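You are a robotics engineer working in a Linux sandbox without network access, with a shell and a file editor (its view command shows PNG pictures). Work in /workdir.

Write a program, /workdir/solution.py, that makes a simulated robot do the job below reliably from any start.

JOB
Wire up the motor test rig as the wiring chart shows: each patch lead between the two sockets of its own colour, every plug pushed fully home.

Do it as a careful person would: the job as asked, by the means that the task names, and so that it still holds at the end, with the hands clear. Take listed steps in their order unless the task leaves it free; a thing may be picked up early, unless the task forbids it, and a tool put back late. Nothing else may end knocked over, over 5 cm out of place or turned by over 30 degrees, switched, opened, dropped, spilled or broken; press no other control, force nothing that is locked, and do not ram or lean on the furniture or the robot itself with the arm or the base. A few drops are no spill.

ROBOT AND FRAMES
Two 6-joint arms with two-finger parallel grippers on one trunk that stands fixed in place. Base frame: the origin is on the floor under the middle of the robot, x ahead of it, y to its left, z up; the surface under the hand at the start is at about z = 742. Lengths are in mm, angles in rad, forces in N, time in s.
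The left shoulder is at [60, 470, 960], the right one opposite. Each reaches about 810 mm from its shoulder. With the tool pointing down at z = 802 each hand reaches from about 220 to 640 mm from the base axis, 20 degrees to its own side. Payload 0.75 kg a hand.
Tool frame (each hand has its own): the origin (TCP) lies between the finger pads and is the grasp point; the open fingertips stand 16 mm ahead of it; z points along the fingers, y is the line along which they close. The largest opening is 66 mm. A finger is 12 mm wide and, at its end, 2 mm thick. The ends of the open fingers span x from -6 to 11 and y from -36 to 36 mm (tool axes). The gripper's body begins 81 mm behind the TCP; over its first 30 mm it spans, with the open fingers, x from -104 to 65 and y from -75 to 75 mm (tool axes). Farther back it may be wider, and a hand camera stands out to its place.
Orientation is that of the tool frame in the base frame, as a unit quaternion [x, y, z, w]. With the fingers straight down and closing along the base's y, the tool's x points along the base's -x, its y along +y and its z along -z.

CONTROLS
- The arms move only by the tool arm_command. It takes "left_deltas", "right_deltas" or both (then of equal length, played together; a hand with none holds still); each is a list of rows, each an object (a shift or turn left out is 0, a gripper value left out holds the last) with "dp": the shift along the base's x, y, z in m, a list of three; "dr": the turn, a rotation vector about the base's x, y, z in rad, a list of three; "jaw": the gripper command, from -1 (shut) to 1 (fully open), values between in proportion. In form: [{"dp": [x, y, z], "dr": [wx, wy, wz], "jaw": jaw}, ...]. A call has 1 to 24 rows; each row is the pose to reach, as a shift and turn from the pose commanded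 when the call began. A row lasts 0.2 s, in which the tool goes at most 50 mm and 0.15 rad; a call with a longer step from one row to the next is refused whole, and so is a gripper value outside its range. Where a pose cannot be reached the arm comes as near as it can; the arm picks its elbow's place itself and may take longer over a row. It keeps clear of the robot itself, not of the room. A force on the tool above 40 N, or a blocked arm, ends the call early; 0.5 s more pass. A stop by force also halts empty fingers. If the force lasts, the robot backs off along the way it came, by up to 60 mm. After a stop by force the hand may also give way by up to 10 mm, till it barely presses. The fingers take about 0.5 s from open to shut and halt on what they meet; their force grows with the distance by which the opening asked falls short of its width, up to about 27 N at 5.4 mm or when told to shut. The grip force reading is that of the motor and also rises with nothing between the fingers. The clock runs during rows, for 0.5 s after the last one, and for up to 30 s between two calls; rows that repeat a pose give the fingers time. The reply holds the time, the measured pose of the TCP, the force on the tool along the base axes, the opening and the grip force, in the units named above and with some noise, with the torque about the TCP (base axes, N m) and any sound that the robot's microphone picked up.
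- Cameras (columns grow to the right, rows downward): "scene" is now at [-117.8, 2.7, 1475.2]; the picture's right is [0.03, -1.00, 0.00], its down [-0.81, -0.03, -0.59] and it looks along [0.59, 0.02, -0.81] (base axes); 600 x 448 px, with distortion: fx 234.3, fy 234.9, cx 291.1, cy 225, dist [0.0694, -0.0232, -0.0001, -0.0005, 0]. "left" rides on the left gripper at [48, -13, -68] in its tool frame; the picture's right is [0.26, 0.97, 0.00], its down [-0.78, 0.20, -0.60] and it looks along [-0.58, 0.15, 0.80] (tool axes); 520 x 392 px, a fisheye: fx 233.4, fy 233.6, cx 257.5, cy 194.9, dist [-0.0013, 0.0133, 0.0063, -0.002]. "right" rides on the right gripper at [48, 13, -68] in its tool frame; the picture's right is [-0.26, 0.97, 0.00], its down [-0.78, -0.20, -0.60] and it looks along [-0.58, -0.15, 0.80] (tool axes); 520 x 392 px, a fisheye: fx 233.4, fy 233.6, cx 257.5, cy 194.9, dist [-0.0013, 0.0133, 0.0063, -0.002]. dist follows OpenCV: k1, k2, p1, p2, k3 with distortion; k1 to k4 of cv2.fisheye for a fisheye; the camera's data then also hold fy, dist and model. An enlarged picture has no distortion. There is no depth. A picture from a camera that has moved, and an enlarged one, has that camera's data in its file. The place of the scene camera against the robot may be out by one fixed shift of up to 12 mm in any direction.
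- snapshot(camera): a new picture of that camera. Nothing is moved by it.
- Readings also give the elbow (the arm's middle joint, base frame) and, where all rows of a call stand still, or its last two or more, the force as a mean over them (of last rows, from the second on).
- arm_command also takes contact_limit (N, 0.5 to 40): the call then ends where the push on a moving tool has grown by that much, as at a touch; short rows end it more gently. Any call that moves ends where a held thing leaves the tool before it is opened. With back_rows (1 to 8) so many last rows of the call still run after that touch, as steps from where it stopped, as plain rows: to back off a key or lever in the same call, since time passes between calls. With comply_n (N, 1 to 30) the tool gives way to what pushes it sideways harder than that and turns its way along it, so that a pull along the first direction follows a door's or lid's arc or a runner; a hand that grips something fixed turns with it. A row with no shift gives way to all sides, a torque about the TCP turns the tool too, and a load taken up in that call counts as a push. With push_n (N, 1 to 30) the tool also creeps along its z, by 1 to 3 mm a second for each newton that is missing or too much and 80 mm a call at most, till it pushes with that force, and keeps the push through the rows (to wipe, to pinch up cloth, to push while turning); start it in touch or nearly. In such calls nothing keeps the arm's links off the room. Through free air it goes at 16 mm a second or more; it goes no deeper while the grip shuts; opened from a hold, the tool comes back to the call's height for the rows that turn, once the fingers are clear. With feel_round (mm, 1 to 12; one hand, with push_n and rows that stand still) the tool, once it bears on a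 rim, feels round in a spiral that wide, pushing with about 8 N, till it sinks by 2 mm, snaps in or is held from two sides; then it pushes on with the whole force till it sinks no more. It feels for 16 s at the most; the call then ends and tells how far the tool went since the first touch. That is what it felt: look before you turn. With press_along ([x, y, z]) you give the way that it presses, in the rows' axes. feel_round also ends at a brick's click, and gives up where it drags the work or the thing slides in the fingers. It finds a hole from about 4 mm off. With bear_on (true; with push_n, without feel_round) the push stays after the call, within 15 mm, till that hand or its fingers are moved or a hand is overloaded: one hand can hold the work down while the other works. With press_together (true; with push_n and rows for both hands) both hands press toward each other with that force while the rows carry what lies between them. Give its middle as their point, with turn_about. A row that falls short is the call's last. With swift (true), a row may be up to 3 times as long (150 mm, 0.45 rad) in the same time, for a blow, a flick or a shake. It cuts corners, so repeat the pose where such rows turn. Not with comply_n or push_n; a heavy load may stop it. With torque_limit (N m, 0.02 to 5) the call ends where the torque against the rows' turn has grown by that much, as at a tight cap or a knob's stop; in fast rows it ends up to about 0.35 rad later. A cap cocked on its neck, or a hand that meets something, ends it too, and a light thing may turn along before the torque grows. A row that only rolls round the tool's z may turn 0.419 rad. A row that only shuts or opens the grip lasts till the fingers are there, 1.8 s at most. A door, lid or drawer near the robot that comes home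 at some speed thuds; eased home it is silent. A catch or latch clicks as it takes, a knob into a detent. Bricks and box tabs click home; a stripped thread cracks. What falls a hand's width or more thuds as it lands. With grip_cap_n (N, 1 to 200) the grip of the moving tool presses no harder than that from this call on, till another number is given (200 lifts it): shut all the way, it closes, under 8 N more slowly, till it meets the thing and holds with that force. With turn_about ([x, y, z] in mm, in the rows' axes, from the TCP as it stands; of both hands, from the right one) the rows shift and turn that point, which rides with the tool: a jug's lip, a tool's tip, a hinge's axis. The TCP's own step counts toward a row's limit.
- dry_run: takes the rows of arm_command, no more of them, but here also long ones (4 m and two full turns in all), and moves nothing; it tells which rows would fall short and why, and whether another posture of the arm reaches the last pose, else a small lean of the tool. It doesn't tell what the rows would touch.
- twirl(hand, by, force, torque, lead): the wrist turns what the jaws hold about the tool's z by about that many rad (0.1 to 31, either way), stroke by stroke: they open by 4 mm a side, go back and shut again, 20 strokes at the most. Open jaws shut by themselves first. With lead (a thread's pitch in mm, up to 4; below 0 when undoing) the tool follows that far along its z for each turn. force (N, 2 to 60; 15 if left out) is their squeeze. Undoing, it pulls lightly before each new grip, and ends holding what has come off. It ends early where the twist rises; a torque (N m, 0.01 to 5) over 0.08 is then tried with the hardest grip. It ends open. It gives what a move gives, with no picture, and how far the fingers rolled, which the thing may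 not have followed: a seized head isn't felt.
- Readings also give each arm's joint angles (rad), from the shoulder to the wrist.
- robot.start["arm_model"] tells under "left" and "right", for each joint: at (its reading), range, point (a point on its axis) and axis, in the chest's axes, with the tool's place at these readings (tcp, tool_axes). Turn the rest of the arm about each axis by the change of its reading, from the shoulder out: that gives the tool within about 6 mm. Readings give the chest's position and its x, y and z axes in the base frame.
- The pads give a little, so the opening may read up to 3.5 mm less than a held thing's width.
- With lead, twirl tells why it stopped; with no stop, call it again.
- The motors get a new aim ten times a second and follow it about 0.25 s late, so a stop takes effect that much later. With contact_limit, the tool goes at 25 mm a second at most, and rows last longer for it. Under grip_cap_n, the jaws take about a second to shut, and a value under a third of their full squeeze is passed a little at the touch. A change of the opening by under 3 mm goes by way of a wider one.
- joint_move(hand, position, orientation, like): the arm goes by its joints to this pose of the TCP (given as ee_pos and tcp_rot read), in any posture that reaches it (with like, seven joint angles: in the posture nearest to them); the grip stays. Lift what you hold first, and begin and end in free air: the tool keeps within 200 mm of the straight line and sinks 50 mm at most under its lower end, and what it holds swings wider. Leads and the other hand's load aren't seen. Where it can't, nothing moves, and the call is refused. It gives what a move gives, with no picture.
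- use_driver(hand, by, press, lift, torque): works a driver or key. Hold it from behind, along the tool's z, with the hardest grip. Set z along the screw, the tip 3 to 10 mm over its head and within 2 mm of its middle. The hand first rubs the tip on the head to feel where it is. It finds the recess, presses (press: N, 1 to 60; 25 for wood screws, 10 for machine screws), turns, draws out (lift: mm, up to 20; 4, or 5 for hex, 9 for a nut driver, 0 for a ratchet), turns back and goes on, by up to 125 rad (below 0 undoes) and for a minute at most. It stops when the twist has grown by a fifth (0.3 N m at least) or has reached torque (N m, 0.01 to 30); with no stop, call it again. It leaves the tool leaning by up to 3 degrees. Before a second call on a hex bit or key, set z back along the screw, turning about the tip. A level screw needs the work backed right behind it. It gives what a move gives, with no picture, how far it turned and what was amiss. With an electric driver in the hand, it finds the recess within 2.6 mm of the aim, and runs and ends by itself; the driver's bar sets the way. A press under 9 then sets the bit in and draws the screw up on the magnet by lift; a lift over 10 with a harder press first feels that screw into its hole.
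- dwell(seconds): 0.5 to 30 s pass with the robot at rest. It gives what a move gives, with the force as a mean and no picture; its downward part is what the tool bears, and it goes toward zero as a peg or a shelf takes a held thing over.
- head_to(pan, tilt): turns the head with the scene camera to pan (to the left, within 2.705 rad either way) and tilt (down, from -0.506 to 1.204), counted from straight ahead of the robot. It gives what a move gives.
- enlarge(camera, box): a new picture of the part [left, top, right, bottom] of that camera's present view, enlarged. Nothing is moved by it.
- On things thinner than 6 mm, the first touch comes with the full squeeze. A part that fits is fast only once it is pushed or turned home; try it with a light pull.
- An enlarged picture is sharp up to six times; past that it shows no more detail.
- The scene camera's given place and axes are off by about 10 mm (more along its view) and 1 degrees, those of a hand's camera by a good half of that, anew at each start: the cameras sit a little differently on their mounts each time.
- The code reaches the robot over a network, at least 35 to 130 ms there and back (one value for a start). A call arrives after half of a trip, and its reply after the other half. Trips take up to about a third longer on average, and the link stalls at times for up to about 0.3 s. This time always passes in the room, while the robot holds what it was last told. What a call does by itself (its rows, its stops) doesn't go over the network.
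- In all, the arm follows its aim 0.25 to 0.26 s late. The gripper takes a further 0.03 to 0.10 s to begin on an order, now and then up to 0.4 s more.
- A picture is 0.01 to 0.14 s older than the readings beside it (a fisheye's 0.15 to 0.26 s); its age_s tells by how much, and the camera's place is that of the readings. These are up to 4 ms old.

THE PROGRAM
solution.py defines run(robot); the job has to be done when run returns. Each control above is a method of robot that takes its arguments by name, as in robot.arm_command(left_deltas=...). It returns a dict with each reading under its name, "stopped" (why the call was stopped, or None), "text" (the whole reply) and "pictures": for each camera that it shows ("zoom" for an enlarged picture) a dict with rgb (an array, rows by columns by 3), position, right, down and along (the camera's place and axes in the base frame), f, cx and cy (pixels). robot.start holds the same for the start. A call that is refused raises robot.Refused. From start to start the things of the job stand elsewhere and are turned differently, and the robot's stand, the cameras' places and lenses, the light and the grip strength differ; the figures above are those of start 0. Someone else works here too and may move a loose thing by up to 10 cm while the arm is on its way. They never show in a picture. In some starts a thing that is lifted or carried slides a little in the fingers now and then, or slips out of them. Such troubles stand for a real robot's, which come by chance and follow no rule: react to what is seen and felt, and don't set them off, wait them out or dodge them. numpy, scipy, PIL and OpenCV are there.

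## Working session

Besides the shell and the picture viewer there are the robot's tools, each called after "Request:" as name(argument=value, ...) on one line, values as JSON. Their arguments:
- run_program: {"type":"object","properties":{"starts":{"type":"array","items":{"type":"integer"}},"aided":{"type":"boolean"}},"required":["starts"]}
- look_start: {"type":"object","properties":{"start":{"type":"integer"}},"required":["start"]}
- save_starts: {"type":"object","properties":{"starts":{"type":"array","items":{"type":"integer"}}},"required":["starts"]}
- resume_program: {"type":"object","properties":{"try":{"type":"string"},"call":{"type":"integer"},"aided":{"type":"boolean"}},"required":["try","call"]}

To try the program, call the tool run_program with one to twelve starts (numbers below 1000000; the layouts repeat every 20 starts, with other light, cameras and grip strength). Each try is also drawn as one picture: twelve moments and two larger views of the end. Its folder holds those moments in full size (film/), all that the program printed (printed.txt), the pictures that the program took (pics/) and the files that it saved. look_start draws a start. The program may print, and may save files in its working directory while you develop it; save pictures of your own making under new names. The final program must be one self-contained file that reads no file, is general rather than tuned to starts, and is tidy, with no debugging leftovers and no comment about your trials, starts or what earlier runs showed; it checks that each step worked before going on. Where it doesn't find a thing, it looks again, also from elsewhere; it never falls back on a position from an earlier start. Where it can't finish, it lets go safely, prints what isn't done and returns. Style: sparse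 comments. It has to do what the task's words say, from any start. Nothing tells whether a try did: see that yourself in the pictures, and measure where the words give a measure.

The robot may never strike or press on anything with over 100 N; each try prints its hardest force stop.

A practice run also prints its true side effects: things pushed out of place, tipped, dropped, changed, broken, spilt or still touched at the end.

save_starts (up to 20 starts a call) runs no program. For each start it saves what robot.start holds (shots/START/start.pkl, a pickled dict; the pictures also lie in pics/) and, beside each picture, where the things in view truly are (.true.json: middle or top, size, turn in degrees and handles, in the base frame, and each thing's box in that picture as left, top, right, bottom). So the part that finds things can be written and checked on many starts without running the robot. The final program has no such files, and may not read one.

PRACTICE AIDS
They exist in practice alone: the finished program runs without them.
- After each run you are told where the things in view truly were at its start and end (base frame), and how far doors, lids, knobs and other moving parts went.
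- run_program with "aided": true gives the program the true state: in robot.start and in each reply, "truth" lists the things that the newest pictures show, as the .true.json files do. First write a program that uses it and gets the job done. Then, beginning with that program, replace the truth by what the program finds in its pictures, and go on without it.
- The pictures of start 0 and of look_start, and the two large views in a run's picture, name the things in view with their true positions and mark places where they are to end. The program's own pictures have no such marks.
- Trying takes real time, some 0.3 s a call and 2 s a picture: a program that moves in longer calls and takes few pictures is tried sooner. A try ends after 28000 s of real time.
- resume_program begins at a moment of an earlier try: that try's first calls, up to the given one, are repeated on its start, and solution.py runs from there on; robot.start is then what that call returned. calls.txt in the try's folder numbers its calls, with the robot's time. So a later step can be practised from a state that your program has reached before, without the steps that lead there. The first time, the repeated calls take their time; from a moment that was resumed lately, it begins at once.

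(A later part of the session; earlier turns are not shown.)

View /workdir/view/b.png

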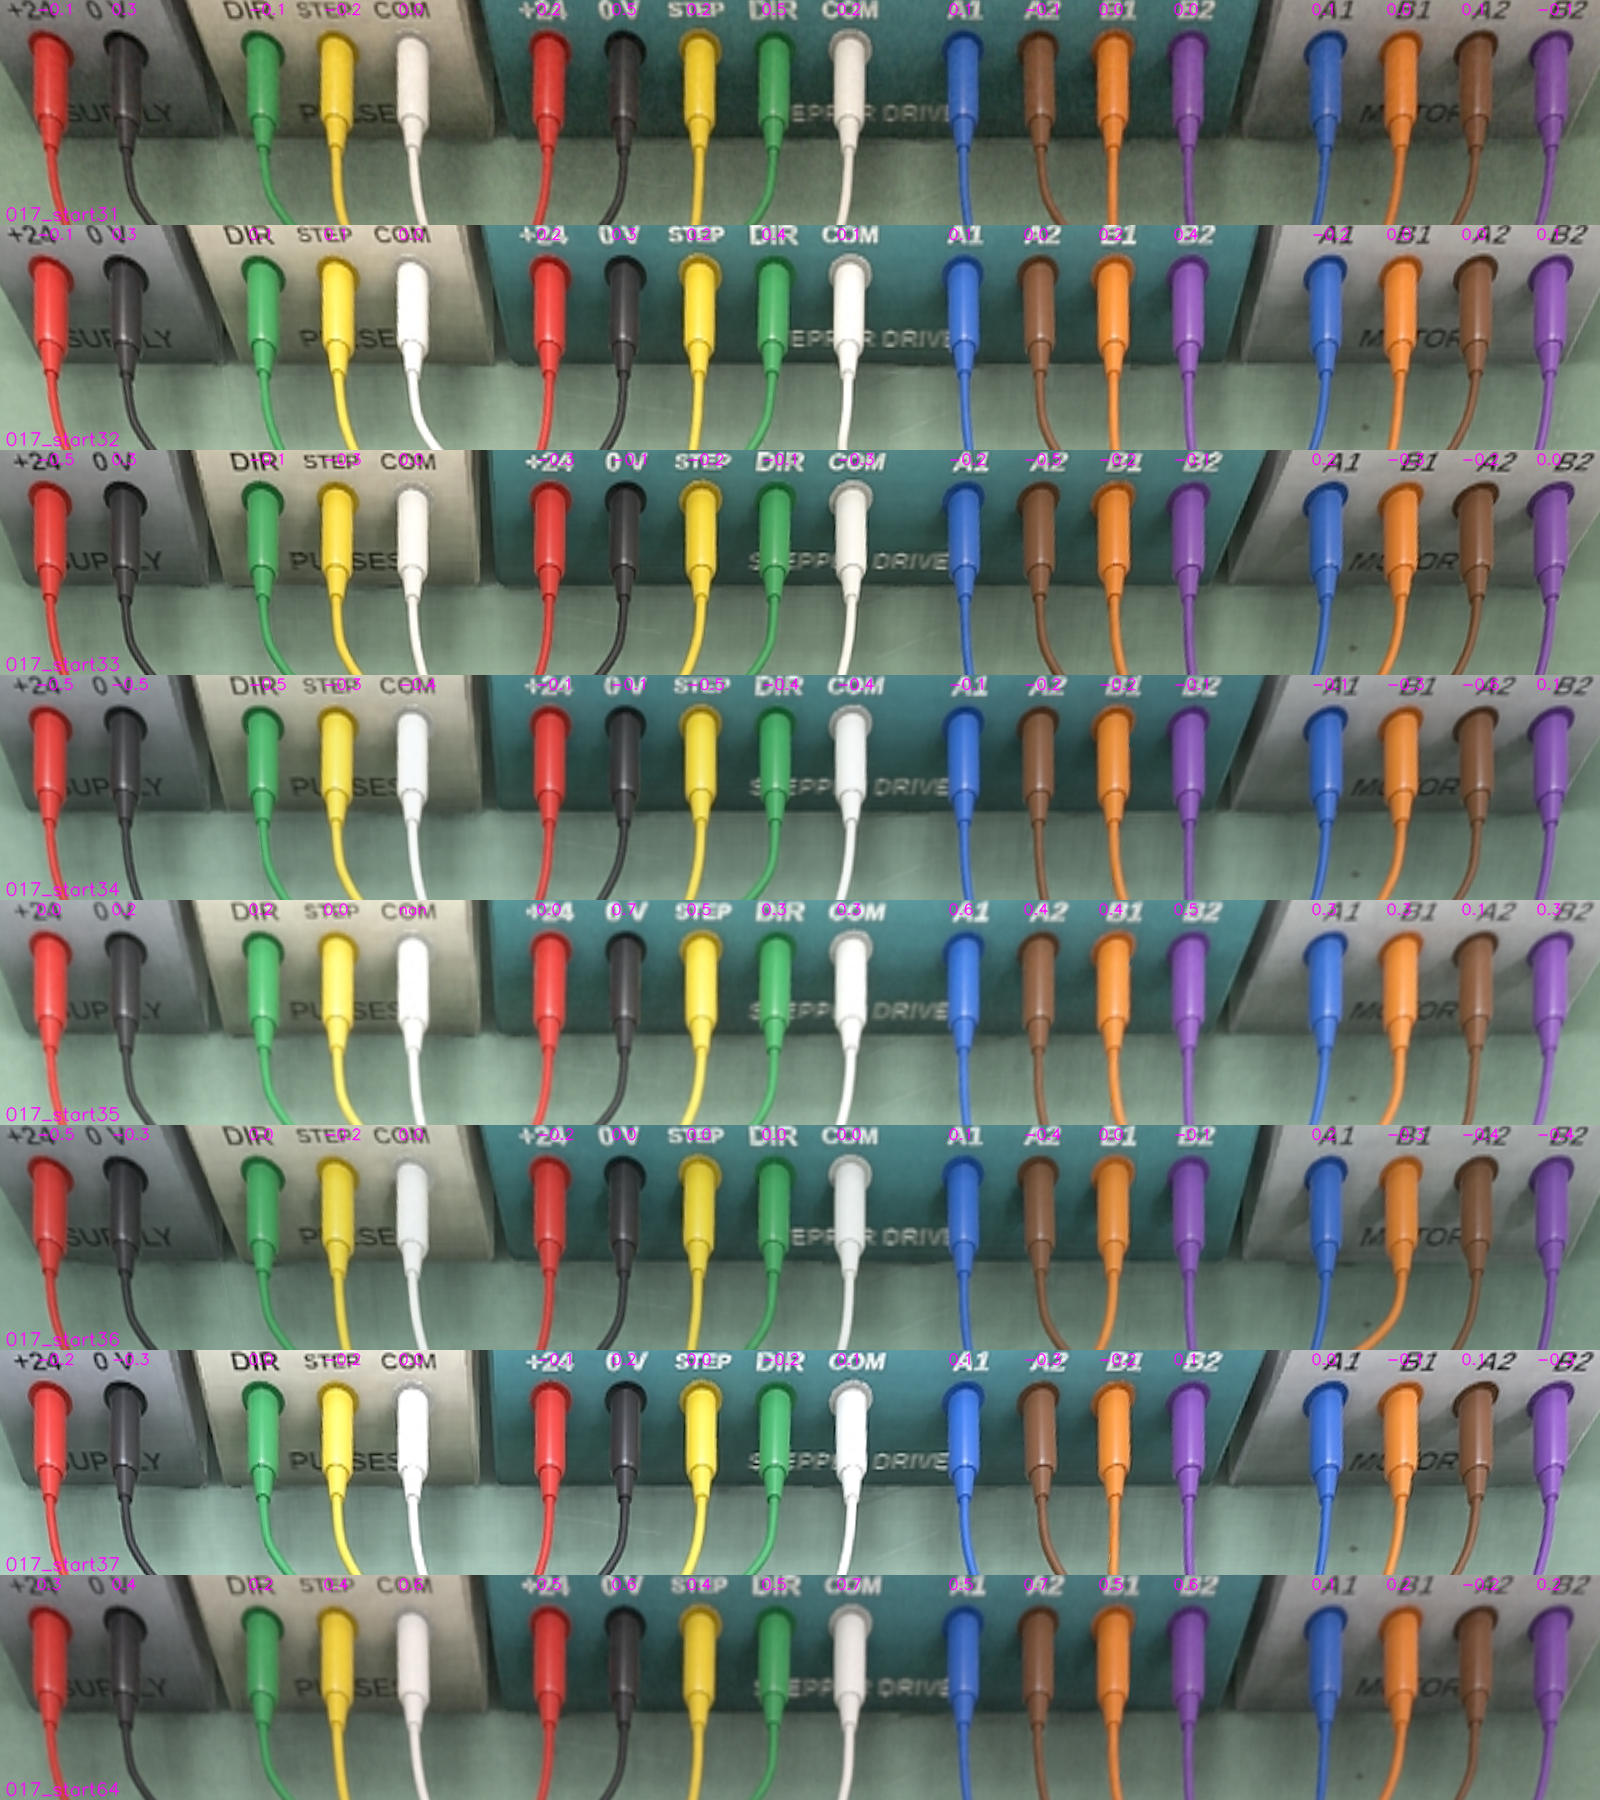

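```bash
cd /workdir && wc -l dev/p[0-9]_*.py && cat build.py && cat dev/p6_job.py
```

```text
  297 dev/p1_geo.py
  146 dev/p2_arm.py
  214 dev/p3_plug.py
  142 dev/p4_hand.py
  201 dev/p5_bench.py
  486 dev/p6_job.py
 1486 total
import sys,glob
final='final' in sys.argv
out=''
for f in sorted(glob.glob('/workdir/dev/p[0-9]_*.py')):
    s=open(f).read()
    if '#--\n' in s: s=s.split('#--\n',1)[1]
    out+=s
if final: out=''.join(l for l in out.splitlines(True) if not l.rstrip().endswith('#dbg'))
open('/workdir/solution.py','w').write(out)
compile(out,'solution.py','exec'); print(len(out.splitlines()),'lines')
from p5_bench import *
#--

OPEN, LET_GO = 21.0, 17.0
CARRY_Z = TABLE + 83
PIN = PIN_END - BARREL_END
TILTS = {30: 0, 22: 0.3, 38: 0.4, 15: 0.6, 45: 1, 8: 1.2}  # leans of the hand, with their costs
SEARCH = [(-0.3, 0.7), (-0.3, 0.7), (0.7, 0.3), (-1.3, 1.2), (0.4, 1.8), (-0.6, -0.6), (1.4, -0.4), (-1.9, 0)]  # outward, upward
Way = namedtuple('Way', 'cost arm tilt plug k')


def box_round(pose, low, high):
    return apply(pose, list(product(*zip(low, high))))


def grasp_pose(plug, tilt):
    """The tool's pose with the fingertips on both sides of a plug's barrel, as low as its underside."""
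    R = attitude(heading(plug), tilt)
    return frame(R, plug[:3, 3] - 5.5 * rot(Z * heading(plug))[:, 0] - BARREL_R * Z - R @ [6, 0, 16])


def backed(tool, distance):
    return tool @ frame(p=-distance * Z)


def raised(tool, height):
    return shifted(tool, max(height - tool[2, 3], 0) * Z)


def holds_plug(arm):
    return 8.5 < arm.gap < 11.5


class Job:
    def __init__(self, robot):
        self.arms = [Arm(robot, 'left'), Arm(robot, 'right')]
        self.bench = Bench(robot)
        self.fails, self.stuck, self.moves, self.pushes = (Counter() for _ in range(4))

    def park(self):
        for arm in self.arms:
            rest = frame(attitude(0, 30), (330, 480 * arm.side, 950))
            for _ in range(3):
                if np.linalg.norm(difference(arm.pose, rest)[:3]) < 40:
                    break
                arm.move(*[raised(arm.pose, 860)] * int(arm.pose[2, 3] < 850), rest, gap=OPEN, rest=0)
                arm.unwind()

    def see_sockets(self, arm, view, reach):
        S, hidden = self.bench.S, [corners for corners, _ in arm.fingers(view, 48)]
        found = {k: find_socket(view, S[k], reach, hidden) for k in range(len(S)) if unit(S[k] - view.T[:3, 3])[0] > 0.55}
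        return {k: p for k, p in found.items() if p is not None}

    def calibrate(self, arm):
        """Learns where the hand's camera sits, then how the arm's readings depart from the sockets that it sees."""
        side, S, face = arm.side, self.bench.S, self.bench.face
        for y in (260, 200, 140, 80, 320):
            arm.move(frame(attitude(0, 6), (340, y * side, 880)), gap=OPEN)
            view = arm.zoom(apply(arm.pose, fingertips(OPEN)), 55)
            note('tips', view=view, hand=arm.hand, gap=arm.gap)  #dbg
            if arm.see_tips(view, 14) and arm.see_tips(arm.place(view, arm.q), 2):
                break
        log(arm.hand, 'mount', arm.x[21:24], y)  #dbg
        end = S[0 if side > 0 else -1, 1] * side
        stations = [(-100, min(end - 50, 250), 870, -0.2, 45), (-130, 50, 860, 0.3, 45), (-70, 20, 840, -0.3, 38),
                    (-60, end / 2, 840, -0.35, 35), (-60, end - 30, 840, 0.3, 30)]
        views = []
        for x, y, z, yaw, most in stations:
            poses = [frame(attitude(yaw * side, tilt), (face + x, y * side, z)) for tilt in range(most, 5, -4)]
            arm.move(poses[np.argmin([arm.strain(pose) + 0.3 * i for i, pose in enumerate(poses)])], gap=66, rest=3)
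            view = arm.snapshot()
            found = match_row([view], face, view.T[1, 3], 260, 4, 4) if len(arm.postures) < 2 else self.see_sockets(arm, view, 8)
            log(arm.hand, 'station', len(found), np.mean([found[k] - S[k] for k in found], 0) if found else '', arm.q)  #dbg
            note('station', view=view, hand=arm.hand)  #dbg
            arm.saw(view, found.values(), S[list(found)])
            arm.learn()
            views.append(view)
        arm.postures, arm.sights = [], []
        for view in views:
            found = self.see_sockets(arm, arm.place(view, view.q), 3)
            arm.saw(view, found.values(), S[list(found)])
        arm.learn()
        e = np.linalg.norm(arm.fit.fun[:-27].reshape(-1, 3), axis=1); x = arm.x  #dbg
        log(arm.hand, len(e), 'res %.1f %.1f' % (np.median(e), e.max()), 'b', x[:3], 'dq', np.degrees(x[3:9]), 'fl', np.degrees(x[10:14]), 'm', x[21:24], np.degrees(x[24:]))  #dbg
        self.park()
        return bool(arm.tips) and len(arm.postures) > 2

    def reach_cost(self, arm, plug, tilt):
        tool = grasp_pose(plug, tilt)
        cost = TILTS[tilt] + max(arm.strain(tool), arm.strain(backed(tool, 50)))
        return cost if cost < np.inf and self.bench.clear(tool, OPEN, 6) else np.inf

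    def takes(self, plug):
        """The arms and leans that reach something lying at this pose, with their costs."""
        options = [(self.reach_cost(arm, plug, tilt), arm, tilt) for arm in self.arms for tilt in TILTS]
        return sorted((o for o in options if o[0] < np.inf), key=lambda o: o[0])

    def seat_cost(self, arm, k, tool, spare=False):
        leeway, margin = (0, 3.5) if spare else (0.05, 1)
        cost = max(arm.strain(tool, leeway), arm.strain(shifted(tool, -48 * X), leeway))
        return cost if cost < np.inf and self.bench.clear(tool, LET_GO, margin, k) else np.inf

    def seat_pose(self, arm, k, held, spare=False):
        """The cheapest turn of a held plug about its pin that lets the arm seat it, as (cost, the plug's pose)."""
        seats = {roll: frame(rot(-X * np.radians(roll) * arm.side), self.bench.S[k] - BARREL_END * X) for roll in (0, 8, -8, 15, -15, 22)}
        return min(((abs(roll) / 16 + self.seat_cost(arm, k, seat @ inverse(held), spare), seat) for roll, seat in seats.items()),
                   key=lambda o: o[0])

    def ways(self, colour, plug, k):
        """Ways to take a plug to a socket, the cheapest first. Those that need a stop on the table cost 10 more."""
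        return sorted((Way(cost + min(self.seat_pose(arm, k, inverse(grasp_pose(plug, tilt)) @ plug, True)[0], 10), arm, tilt, plug, k)
                       for cost, arm, tilt in self.takes(plug)), key=lambda w: w.cost)

    def best_way(self, colour):
        bench, options = self.bench, []
        for plug, k in product(bench.loose[colour], bench.empty(colour)):
            socket, misses = bench.S[k], bench.misses(colour, plug)
            cost = 2 * sum(bench.clutter(colour, plug).values()) + 1.5 * misses + np.linalg.norm(socket - plug[:3, 3]) / 400
            for other in (p[:3, 3] for p in bench.loose[colour] if p is not plug):
                # Better not to pass over the lead's other plug, to twist the lead or to drag that plug along.
                cost += 0.7 * ((socket[1] - plug[1, 3]) * (other[1] - plug[1, 3]) > 0)
                cost += 0.5 * ((k == sockets_of(colour)[0]) != (plug[1, 3] > other[1]))
                cost += max(np.linalg.norm(socket - other) - 0.8 * CABLE, 0) / 60
            options += [w._replace(cost=w.cost + cost + misses % 2 * (w.tilt > 20)) for w in self.ways(colour, plug, k)]
        return min(options, key=lambda w: w.cost, default=None)

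    def locate(self, arm, view, colour, plug):
        """Finds a plug in a hand picture; it may lie raised on other leads."""
        fits, ray = [], self.bench.eye[:3, 3] - plug[:3, 3]
        for height in (0, 8, 16, 26):
            fits.append(fit_plug(view, colour, shifted(plug, ray * height / ray[2]), [4, 4, 2, 0.15 if height else 0.04, 0.08],
                                 arm.mat, arm.fingers(view), (5, 3, 1.5, 0.8)))
            if fits[-1].share > 0.8:
                break
        pose, share, _ = min(fits, key=lambda f: f.misfit)
        ray, height = view.T[:3, 3] - pose[:3, 3], pose[2, 3] - LYING_Z
        log('hover', colour, 'share %.2f' % share, 'h %.1f' % height, 'shift', pose[:3, 3] - plug[:3, 3], np.degrees(rotvec(pose[:3, :3] @ plug[:3, :3].T)), 'q', arm.q)  #dbg
        note('hover', view=view, hand=arm.hand, colour=colour, plug=plug, seen=pose, gap=arm.gap)  #dbg
        if share < 0.5:
            return None
        return lying(*(pose[:3, 3] - ray * height / ray[2])[:2], heading(pose)) if height < 3.5 else pose

    def aim_fingers(self, view, colour, plug, mat):
        """Where the fingers have the most room, as (what is still in their way, shift along the plug, room left and right)."""
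        along, across = np.arange(-17, 14), np.arange(-15, 15.1, 0.5)
        uv = view.project(apply(plug, grid(-3 * Z, X, along, Y, across)))
        things = strange(view.at(uv)[0], mat, colour, depth_in(uv, view.project(np.concatenate(plug_bodies(plug)))) > -0.008 * view.f[0])
        options = []
        for shift, left, right in product((0, -2.5, -5), (5, 3, 1.5), (5, 3, 1.5)):
            patch = things[np.abs(along - shift + 2) < 9][:, (across < BARREL_R + left + 2) & (across > -BARREL_R - right - 2)]
            options.append((patch.sum() / 2 - shift + 6 / left + 6 / right, shift, left, right))
        log('  room', np.array(min(options)))  #dbg
        return min(options)

    def hover(self, arm, grasp):
        above = backed(grasp, 50)
        return arm.move(raised(above, 850), above, gap=OPEN, rest=2)

    def descend(self, arm, grasp, gap, tolerance):
        arm.move(backed(grasp, 15), gap=gap)
        arm.settle(backed(grasp, 15), [2.5, tolerance, 4])
        down = arm.move(backed(grasp, 3), shifted(grasp, -2 * Z), speed=0.3, touch=True)
        high = arm.pose[2, 3] - grasp[2, 3]
        if down and high > 1.5:
            arm.move(shifted(grasp, -(2 + high) * Z), speed=0.3, touch=True)
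        log('down miss', arm.pose[:3, 3] - grasp[:3, 3], 'tip z %.1f' % (apply(arm.pose, [6, 0, 16])[2] - TABLE), arm.force)  #dbg
        return down and arm.move(arm.pose, touch=True, rest=0)

    def let_go(self, arm, gap):
        arm.grip(gap)
        arm.move(backed(arm.pose, 45), rest=0)

    def pick(self, arm, colour, plug, tilt):
        """Takes hold of a loose plug. Returns its pose in the tool frame, or None."""
        if not self.hover(arm, grasp_pose(plug, tilt)):
            return None
        view = arm.zoom(np.r_[box_round(plug, (-50, -25, 0), (35, 25, 15)), apply(arm.pose, fingertips(OPEN))], 15)
        arm.mat = mat_colour(view.rgb)
        plug = self.locate(arm, view, colour, plug)
        if plug is None:
            return None
        blocked, shift, left, right = self.aim_fingers(view, colour, plug, arm.mat)
        if blocked > 45 and self.fails[colour] < 7:
            log('covered')  #dbg
            self.stuck[colour] += 1
            return None
        gap, grasp = 2 * BARREL_R + left + right, grasp_pose(plug @ frame(p=(shift, (left - right) / 2, 0)), tilt)
        if self.bench.clear(grasp, gap, 2) and self.descend(arm, grasp, gap, 0.6 + 0.3 * min(left, right)):
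            arm.grip(0)
            log('shut', arm.gap, arm.pose[:3, 3] - grasp[:3, 3], arm.force)  #dbg
            held = inverse(frame(grasp[:3, :3], [*arm.pose[:2, 3], grasp[2, 3]])) @ plug
            held[1, 3] = 0
            held = self.draw_out(arm, colour, held) if holds_plug(arm) else None
            if held is not None:
                return held
        self.let_go(arm, gap)
        return None

    def draw_out(self, arm, colour, held):
        """Draws the held plug out from under other leads. Returns how it lies in the fingers; None if a lead came along."""
        out = shifted(arm.pose, 28 * unit(arm.pose[:3, 0] * [1, 1, 0]) + 4 * Z)
        out[0, 3] = min(out[0, 3], self.bench.face - 85)
        if not (arm.move(out, rest=0, touch=True) and holds_plug(arm)):
            return None
        view, held = self.in_hand(arm, colour, held)
        share = overlaid(view, colour, view.tool @ held, arm.mat, arm.fingers(view))
        log('overlaid %.2f' % share)  #dbg
        if share > 0.08 and self.fails[colour] < 9:
            log('trapped')  #dbg
            self.stuck[colour] += 1
            return None
        return held

    def carry(self, arm, goal):
        return arm.move(raised(arm.pose, CARRY_Z), raised(goal, CARRY_Z), goal, rest=2) and holds_plug(arm)

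    def in_hand(self, arm, colour, held, also=np.zeros((0, 3))):
        """Takes a picture of the held plug and of other points. Returns it, and how the plug lies in the fingers."""
        view = arm.zoom(np.r_[box_round(arm.pose @ held, (-34, -7, -7), (30, 7, 7)), also], 8)
        fits, mat = [], arm.mat * (0.55 if colour == 'white' else 1)
        for x, z, pitch in ((0, 0, 0), (5, 0, 0), (-5, 0, 0), (0, 0, 0.2), (0, 0, -0.2), (0, -4, 0), (0, 4, 0), (0, 0, 0.4), (0, 0, -0.4), (-10, 0, 0)):
            guess = view.tool @ held @ frame(rot(Y * pitch), (x, 0, z))
            fits.append(fit_plug(view, colour, guess, [2.5, 0.3, 1.5, 0.08, 0.008], mat, arm.fingers(view)))
            if fits[-1].share > 0.85:
                break
        pose, share, _ = min(fits, key=lambda f: f.misfit)
        seen = inverse(view.tool) @ pose
        log('held' if len(also) else 'drawn', 'share %.2f' % share, (inverse(held) @ seen)[:3, 3], np.degrees(rotvec((inverse(held) @ seen)[:3, :3])), 'q', arm.q)  #dbg
        note('held' if len(also) else 'drawn', view=view, hand=arm.hand, colour=colour, held=held, seen=pose, gap=arm.gap, mat=arm.mat)  #dbg
        return view, seen if share > 0.5 else held

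    def push_home(self, arm, home, tip):
        """Pushes harder as long as the pin goes on into the socket, till it snaps home. Returns its depth."""
        def depth():
            return PIN + (apply(arm.pose, tip) - apply(home, tip))[0]

        def press(force, beyond, rest):
            goal = shifted(home, max(min(depth() + beyond - PIN, 0), depth() - PIN) * X)
            free = arm.move(goal, load=force * np.r_[X, np.cross(home[:3, :3] @ tip, X)], touch=True, rest=rest)
            log('  press', force, '0', PIN * X + apply(arm.pose, tip) - apply(home, tip), np.degrees(difference(arm.pose, home)[3:]), arm.force, 'SNAP' * arm.snapped)  #dbg
            return free
        arm.snapped = False
        for force, least in ((11, min(depth() + 2.5, 7)), (16, 8), (21, 8), (26, 8)):
            if not (press(force, 2, 3) and least < depth() < PIN + 2.5 and holds_plug(arm)) or arm.snapped:
                break
        press(2, 0, 1)
        return depth()

    def enter(self, arm, home, tip):
        """Brings the pin to the mouth of the socket, slowly enough for the joints to follow evenly."""
        def at(depth):
            return shifted(home, (depth - PIN) * X)
        if not (arm.move(at(-26), at(-12), speed=0.25) and arm.move(at(-4.5), speed=0.2)):
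            return False
        log('entry', apply(arm.pose, tip) - apply(at(0), tip))  #dbg
        return arm.move(at(-1.5), at(3), speed=0.3, touch=True)

    def plug_in(self, arm, k, held):
        """Carries the held plug to its socket and pushes it in. Returns whether it is in."""
        bench, colour, socket = self.bench, SOCKETS[k][0], self.bench.S[k]
        for attempt, (dy, dz) in enumerate(SEARCH):
            cost, seat = self.seat_pose(arm, k, held)
            if cost == np.inf:
                log('no seat')  #dbg
                return False
            # Stand back and a little aside, so that the camera sees both the plug and the socket.
            look = shifted(seat, -48 * X) @ inverse(held) @ frame(p=0.9 * (arm.mount[1, 3] + arm.x[22]) * Y)
            if not (arm.move(look, rest=2) and holds_plug(arm) if attempt else self.carry(arm, look)):
                log('lost', arm.gap)  #dbg
                return False
            before = held
            view, held = self.in_hand(arm, colour, held, box_round(frame(p=socket), (0, -14, -14), (0, 14, 14)))
            found = find_socket(view, bench.S[k], 6, [corners for corners, _ in arm.fingers(view, 48)] + plug_bodies(view.tool @ held), 0.62)
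            log('socket', None if found is None else found - bench.S[k], np.array(DBG['sock']))  #dbg
            note('socket', found=found, socket=bench.S[k])  #dbg
            if found is not None:
                socket = found
                arm.saw(view, [found], [bench.S[k]])
            if np.linalg.norm(difference(held, before)[3:]) > 0.15 or self.seat_cost(arm, k, seat @ inverse(held)) == np.inf:
                continue
            home, tip = shifted(seat, socket - bench.S[k] + [0, dy * arm.side, dz]) @ inverse(held), apply(held, PIN_END * X)
            entered = self.enter(arm, home, tip)
            first = apply(arm.pose, tip) - socket  #dbg
            depth = self.push_home(arm, home, tip) if entered else 0
            note('entry', trace=[first, apply(arm.pose, tip) - socket], tool=arm.pose, held=held, socket=socket, q=arm.q, k=k, off=(dy * arm.side, dz), hand=arm.hand, snapped=arm.snapped, found=found)  #dbg
            if depth > 7 and not arm.snapped and holds_plug(arm):
                # It may have slid in the fingers instead of going in.
                held = self.in_hand(arm, colour, held)[1]
                depth = (apply(arm.pose @ held, PIN_END * X) - socket)[0]
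            if arm.snapped or depth > 7:
                self.let_go(arm, LET_GO)
                bench.filled.add(k)
                if arm.snapped:
                    bench.note_push(k)
                return True
            arm.move(shifted(home, -(PIN + 14) * X), speed=0.5, touch=True, rest=0)
            if not (entered and holds_plug(arm)):
                log('lost at entry', arm.gap)  #dbg
                break
        return False

    def put_down(self, arm, k, tilt):
        """Lays the held plug in a free place from which it can be taken to its socket."""
        bench, colour = self.bench, SOCKETS[k][0]
        spots = [lying(x, y, yaw) for x, y, yaw in product((330, 365, 400), bench.middle + np.arange(-360, 361, 20), (0, 0.7, -0.7))]
        spots = [s for s in spots if all(np.linalg.norm(apply(s, TAIL_END * X) - a) < 0.8 * CABLE for a in bench.anchors(colour))]
        spots.sort(key=lambda s: bench.crowding(colour, s))
        spots = [s for s in spots if self.reach_cost(arm, s, tilt) < np.inf]
        spot = next((s for s in spots[:40] if self.ways(colour, s, k)[0].cost < 10), spots[0] if spots else None)
        log('put down', None if spot is None else (spot[:2, 3], heading(spot)))  #dbg
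        if spot is not None:
            self.carry(arm, shifted(grasp_pose(spot, tilt), 15 * Z))
        if holds_plug(arm):
            arm.move(shifted(arm.pose, (TABLE + 1 - apply(arm.pose, [6, 0, 16])[2]) * Z), speed=0.4, touch=True)
        self.let_go(arm, OPEN)

    def fetch(self, way):
        arm, colour = way.arm, SOCKETS[way.k][0]
        log('== way', colour, 'cost %.1f' % way.cost, way.plug[:2, 3], '%.0f' % np.degrees(heading(way.plug)), 'to', way.k, self.bench.S[way.k, 1].round(), arm.hand, way.tilt)  #dbg
        arm.snapped = False
        held = self.pick(arm, colour, way.plug, way.tilt)
        if held is None:
            self.bench.missed.append((colour, way.plug[:3, 3]))
            return False
        done = self.plug_in(arm, way.k, held)
        if not done and holds_plug(arm):
            self.put_down(arm, way.k, way.tilt)
            self.stuck[colour] -= way.cost > 10
        elif not done:
            self.let_go(arm, OPEN)
        arm.learn()
        return done

    def plan_tug(self, colour, plug, need):
        """The best pull on a plug's cable that an arm can make. The greater the need, the worse it may be."""
        bench, takes = self.bench, {}
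        limit = bench.crowding(colour, plug) - 0.5 + min(max(need - 1, 0), 1.5)
        best = bench.crowding(colour, plug) - 0.7 + need, None
        for cost, pose, pull, rest in sorted(bench.pulls(colour, plug), key=lambda o: o[0])[:400]:
            if cost > best[0]:
                break
            if bench.crowding(colour, rest) > limit:
                continue
            if id(pose) not in takes:
                takes[id(pose)] = [(facing, *take) for facing in (pose, pose @ frame(rot(Z * np.pi))) for take in self.takes(facing)]
            for facing, dear, arm, tilt in sorted(takes[id(pose)], key=lambda t: t[1]):
                if self.reach_cost(arm, shifted(facing, pull), tilt) < np.inf:
                    direct = any(w.cost < 10 for k in bench.empty(colour) for w in self.ways(colour, rest, k))
                    best = min(best, (cost + dear / 2 + 2 * (not direct), (arm, facing, tilt, pull, rest)), key=lambda o: o[0])
                    break
        DBG['tugcost'] = best[0]  #dbg
        return best[1]

    def tug(self, colour, plug, need):
        """Draws a plug into the open by its cable. Returns whether there was a way to try it."""
        plan = self.plan_tug(colour, plug, need)
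        if plan is None:
            log('no tug', colour, need)  #dbg
            return False
        arm, place, tilt, pull, rest = plan
        log('== tug', colour, need, place[:2, 3].round(), pull[:2].round(), arm.hand, tilt, 'plug', plug[:2, 3].round(), 'to', rest[:2, 3].round())  #dbg
        grasp = grasp_pose(place @ frame(p=3 * X), tilt)
        self.bench.missed.append((colour, place[:3, 3]))
        if self.hover(arm, grasp):
            if self.descend(arm, grasp, 16, 2):
                arm.grip(0)
                log('tug grip', arm.gap, 'tip z %.1f' % (apply(arm.pose, [6, 0, 16])[2] - TABLE))  #dbg
                for part in np.linspace(0, pull, int(np.linalg.norm(pull) / 20) + 2):
                    if not (0.6 < arm.gap < 4.5 and arm.move(shifted(grasp, part + 6 * Z), rest=0, touch=True)):
                        break
                log('tugged', arm.gap, arm.pose[:3, 3] - grasp[:3, 3], arm.force)  #dbg
            self.let_go(arm, 16)
        return True

    def make_room(self, colour):
        """Draws back a loose plug over which this lead is going to hang. Returns whether there was one."""
        bench = self.bench
        plugs = [(c, p) for c in COLOURS for p in bench.loose[c] if c != colour and p[0, 3] > bench.face - 135 and bench.drapes(p)[colour] > 0.5]
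        for other, plug in sorted(plugs, key=lambda o: o[1][0, 3]):
            self.moves[other] += 1
            if self.moves[other] < 4 and self.tug(other, plug, 0):
                return True
        return False

    def push_again(self, k):
        """Takes hold of a plug in its socket and pushes it home. One that stays well out is laid down for a fresh start."""
        bench = self.bench
        self.pushes[k] += 1
        out = (bench.stands[k] or [3])[-1]
        plug = frame(p=bench.S[k] - (BARREL_END + out) * X)
        options = [(cost + dear, arm, tilt, seat, held) for tilt, dear in TILTS.items() for held in [inverse(grasp_pose(plug, tilt)) @ plug]
                   for arm in self.arms for cost, seat in [self.seat_pose(arm, k, held)]]
        cost, arm, tilt, seat, held = min(options, key=lambda o: o[0])
        log('== again', k, out, cost, arm.hand)  #dbg
        grasp = shifted(seat @ inverse(held), -out * X)
        if cost == np.inf or not self.hover(arm, grasp):
            return
        if self.descend(arm, shifted(grasp, 2.5 * Z), LET_GO, 1):
            arm.grip(0)
            log('shut', arm.gap, arm.pose[:3, 3] - grasp[:3, 3], arm.force)  #dbg
            if holds_plug(arm) and self.pushes[k] == 3 and k in bench.pushed and out > 1.8:
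                if arm.move(shifted(arm.pose, -(PIN + 25) * X), speed=0.2, touch=True) and holds_plug(arm):
                    log('PULLED OUT', k)  #dbg
                    bench.note_empty(k)
                    return self.put_down(arm, k, tilt)
            elif holds_plug(arm):
                self.push_home(arm, shifted(arm.pose, out * X), apply(held, PIN_END * X))
                bench.note_push(k)
        self.let_go(arm, LET_GO)

    def search(self, colour):
        """Looks for a lead's loose plugs with a hand camera, where its cable was last seen."""
        bench = self.bench
        x, y, _ = bench.guess_plug(colour)[:3, 3]
        pose = frame(attitude(0, 0), (np.clip(x - 40, 260, bench.face - 110), np.clip(y, bench.middle - 400, bench.middle + 400), 900))
        arm = min(self.arms, key=lambda a: a.strain(pose))
        if arm.strain(pose) < np.inf and arm.move(pose, gap=66, rest=2):
            found = bench.find_plugs(colour, TopView([arm.snapshot()], (x - 120, y - 120), (x + 120, y + 120)))
            log('search', colour, x, y, [p[:2, 3] for p in found])  #dbg
            bench.loose[colour] = found or bench.loose[colour]
        self.park()

    def secure(self, limit):
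        """Pushes home one of the plugs that stand out by more than the limit. Returns whether there was one."""
        proud = [k for k in self.bench.proud(limit) if self.pushes[k] < 5]
        if proud:
            self.push_again(proud[0])
        return bool(proud)

    def step(self):
        """Does the next thing that is needed. Returns False when there is none, or none that can be done."""
        bench = self.bench
        if self.secure(4):
            return True
        order = bench.order([c for c in COLOURS if self.fails[c] >= 4])
        log('order', order)  #dbg
        for colour in (c for c in order if self.fails[c] < 14):
            if self.make_room(colour):
                return True
            if not bench.loose[colour]:
                self.search(colour)
            way = self.best_way(colour)
            self.fails[colour] += 1
            fails, plugs = self.fails[colour], bench.loose[colour]
            if way is None:
                plugs, need = (plugs or [bench.guess_plug(colour)])[::(-1) ** fails], fails + 3
            elif self.stuck[colour] > 1:
                plugs, need = [way.plug], fails + 1
            else:
                plugs, need = [p for p in plugs if fails % 4 and bench.overhung(colour, p)], 1
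            if any(self.tug(colour, plug, need) for plug in plugs):
                self.stuck[colour] = 0
                return True
            if way is not None:
                self.stuck[colour] += 1
                if self.fetch(way):
                    self.fails[colour] = self.stuck[colour] = 0
                return True
        return self.secure(1) or any(self.fails[c] < 14 for c in order)

    def work(self):
        """Returns what is left undone."""
        self.park()
        if not self.bench.survey():
            return ['everything: the rig was not found']
        self.arms = [arm for arm in self.arms if self.calibrate(arm) or self.calibrate(arm)]
        self.bench.look()
        for _ in range(90):
            if not self.step():
                break
            if DBG['t'] > 2000: log('CAP'); break  #dbg
            self.park()
            self.bench.look()
        return ([f'the {c} lead is not plugged in' for c in COLOURS if self.bench.empty(c)]
                + [f'a {SOCKETS[k][0]} plug may not be fully home' for k in self.bench.proud()])


def run(robot):
    DBG['file'], DBG['log'] = open('notes.pkl', 'wb'), open('log.txt', 'w')  #dbg
    job = Job(robot)
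    try:
        undone = job.work()
    except robot.Refused as refusal:
        undone = [f'the rest of the wiring: {refusal}']
        job.park()
    print('Not done: ' + '; '.join(undone) if undone else 'All nine leads are plugged in.')
```

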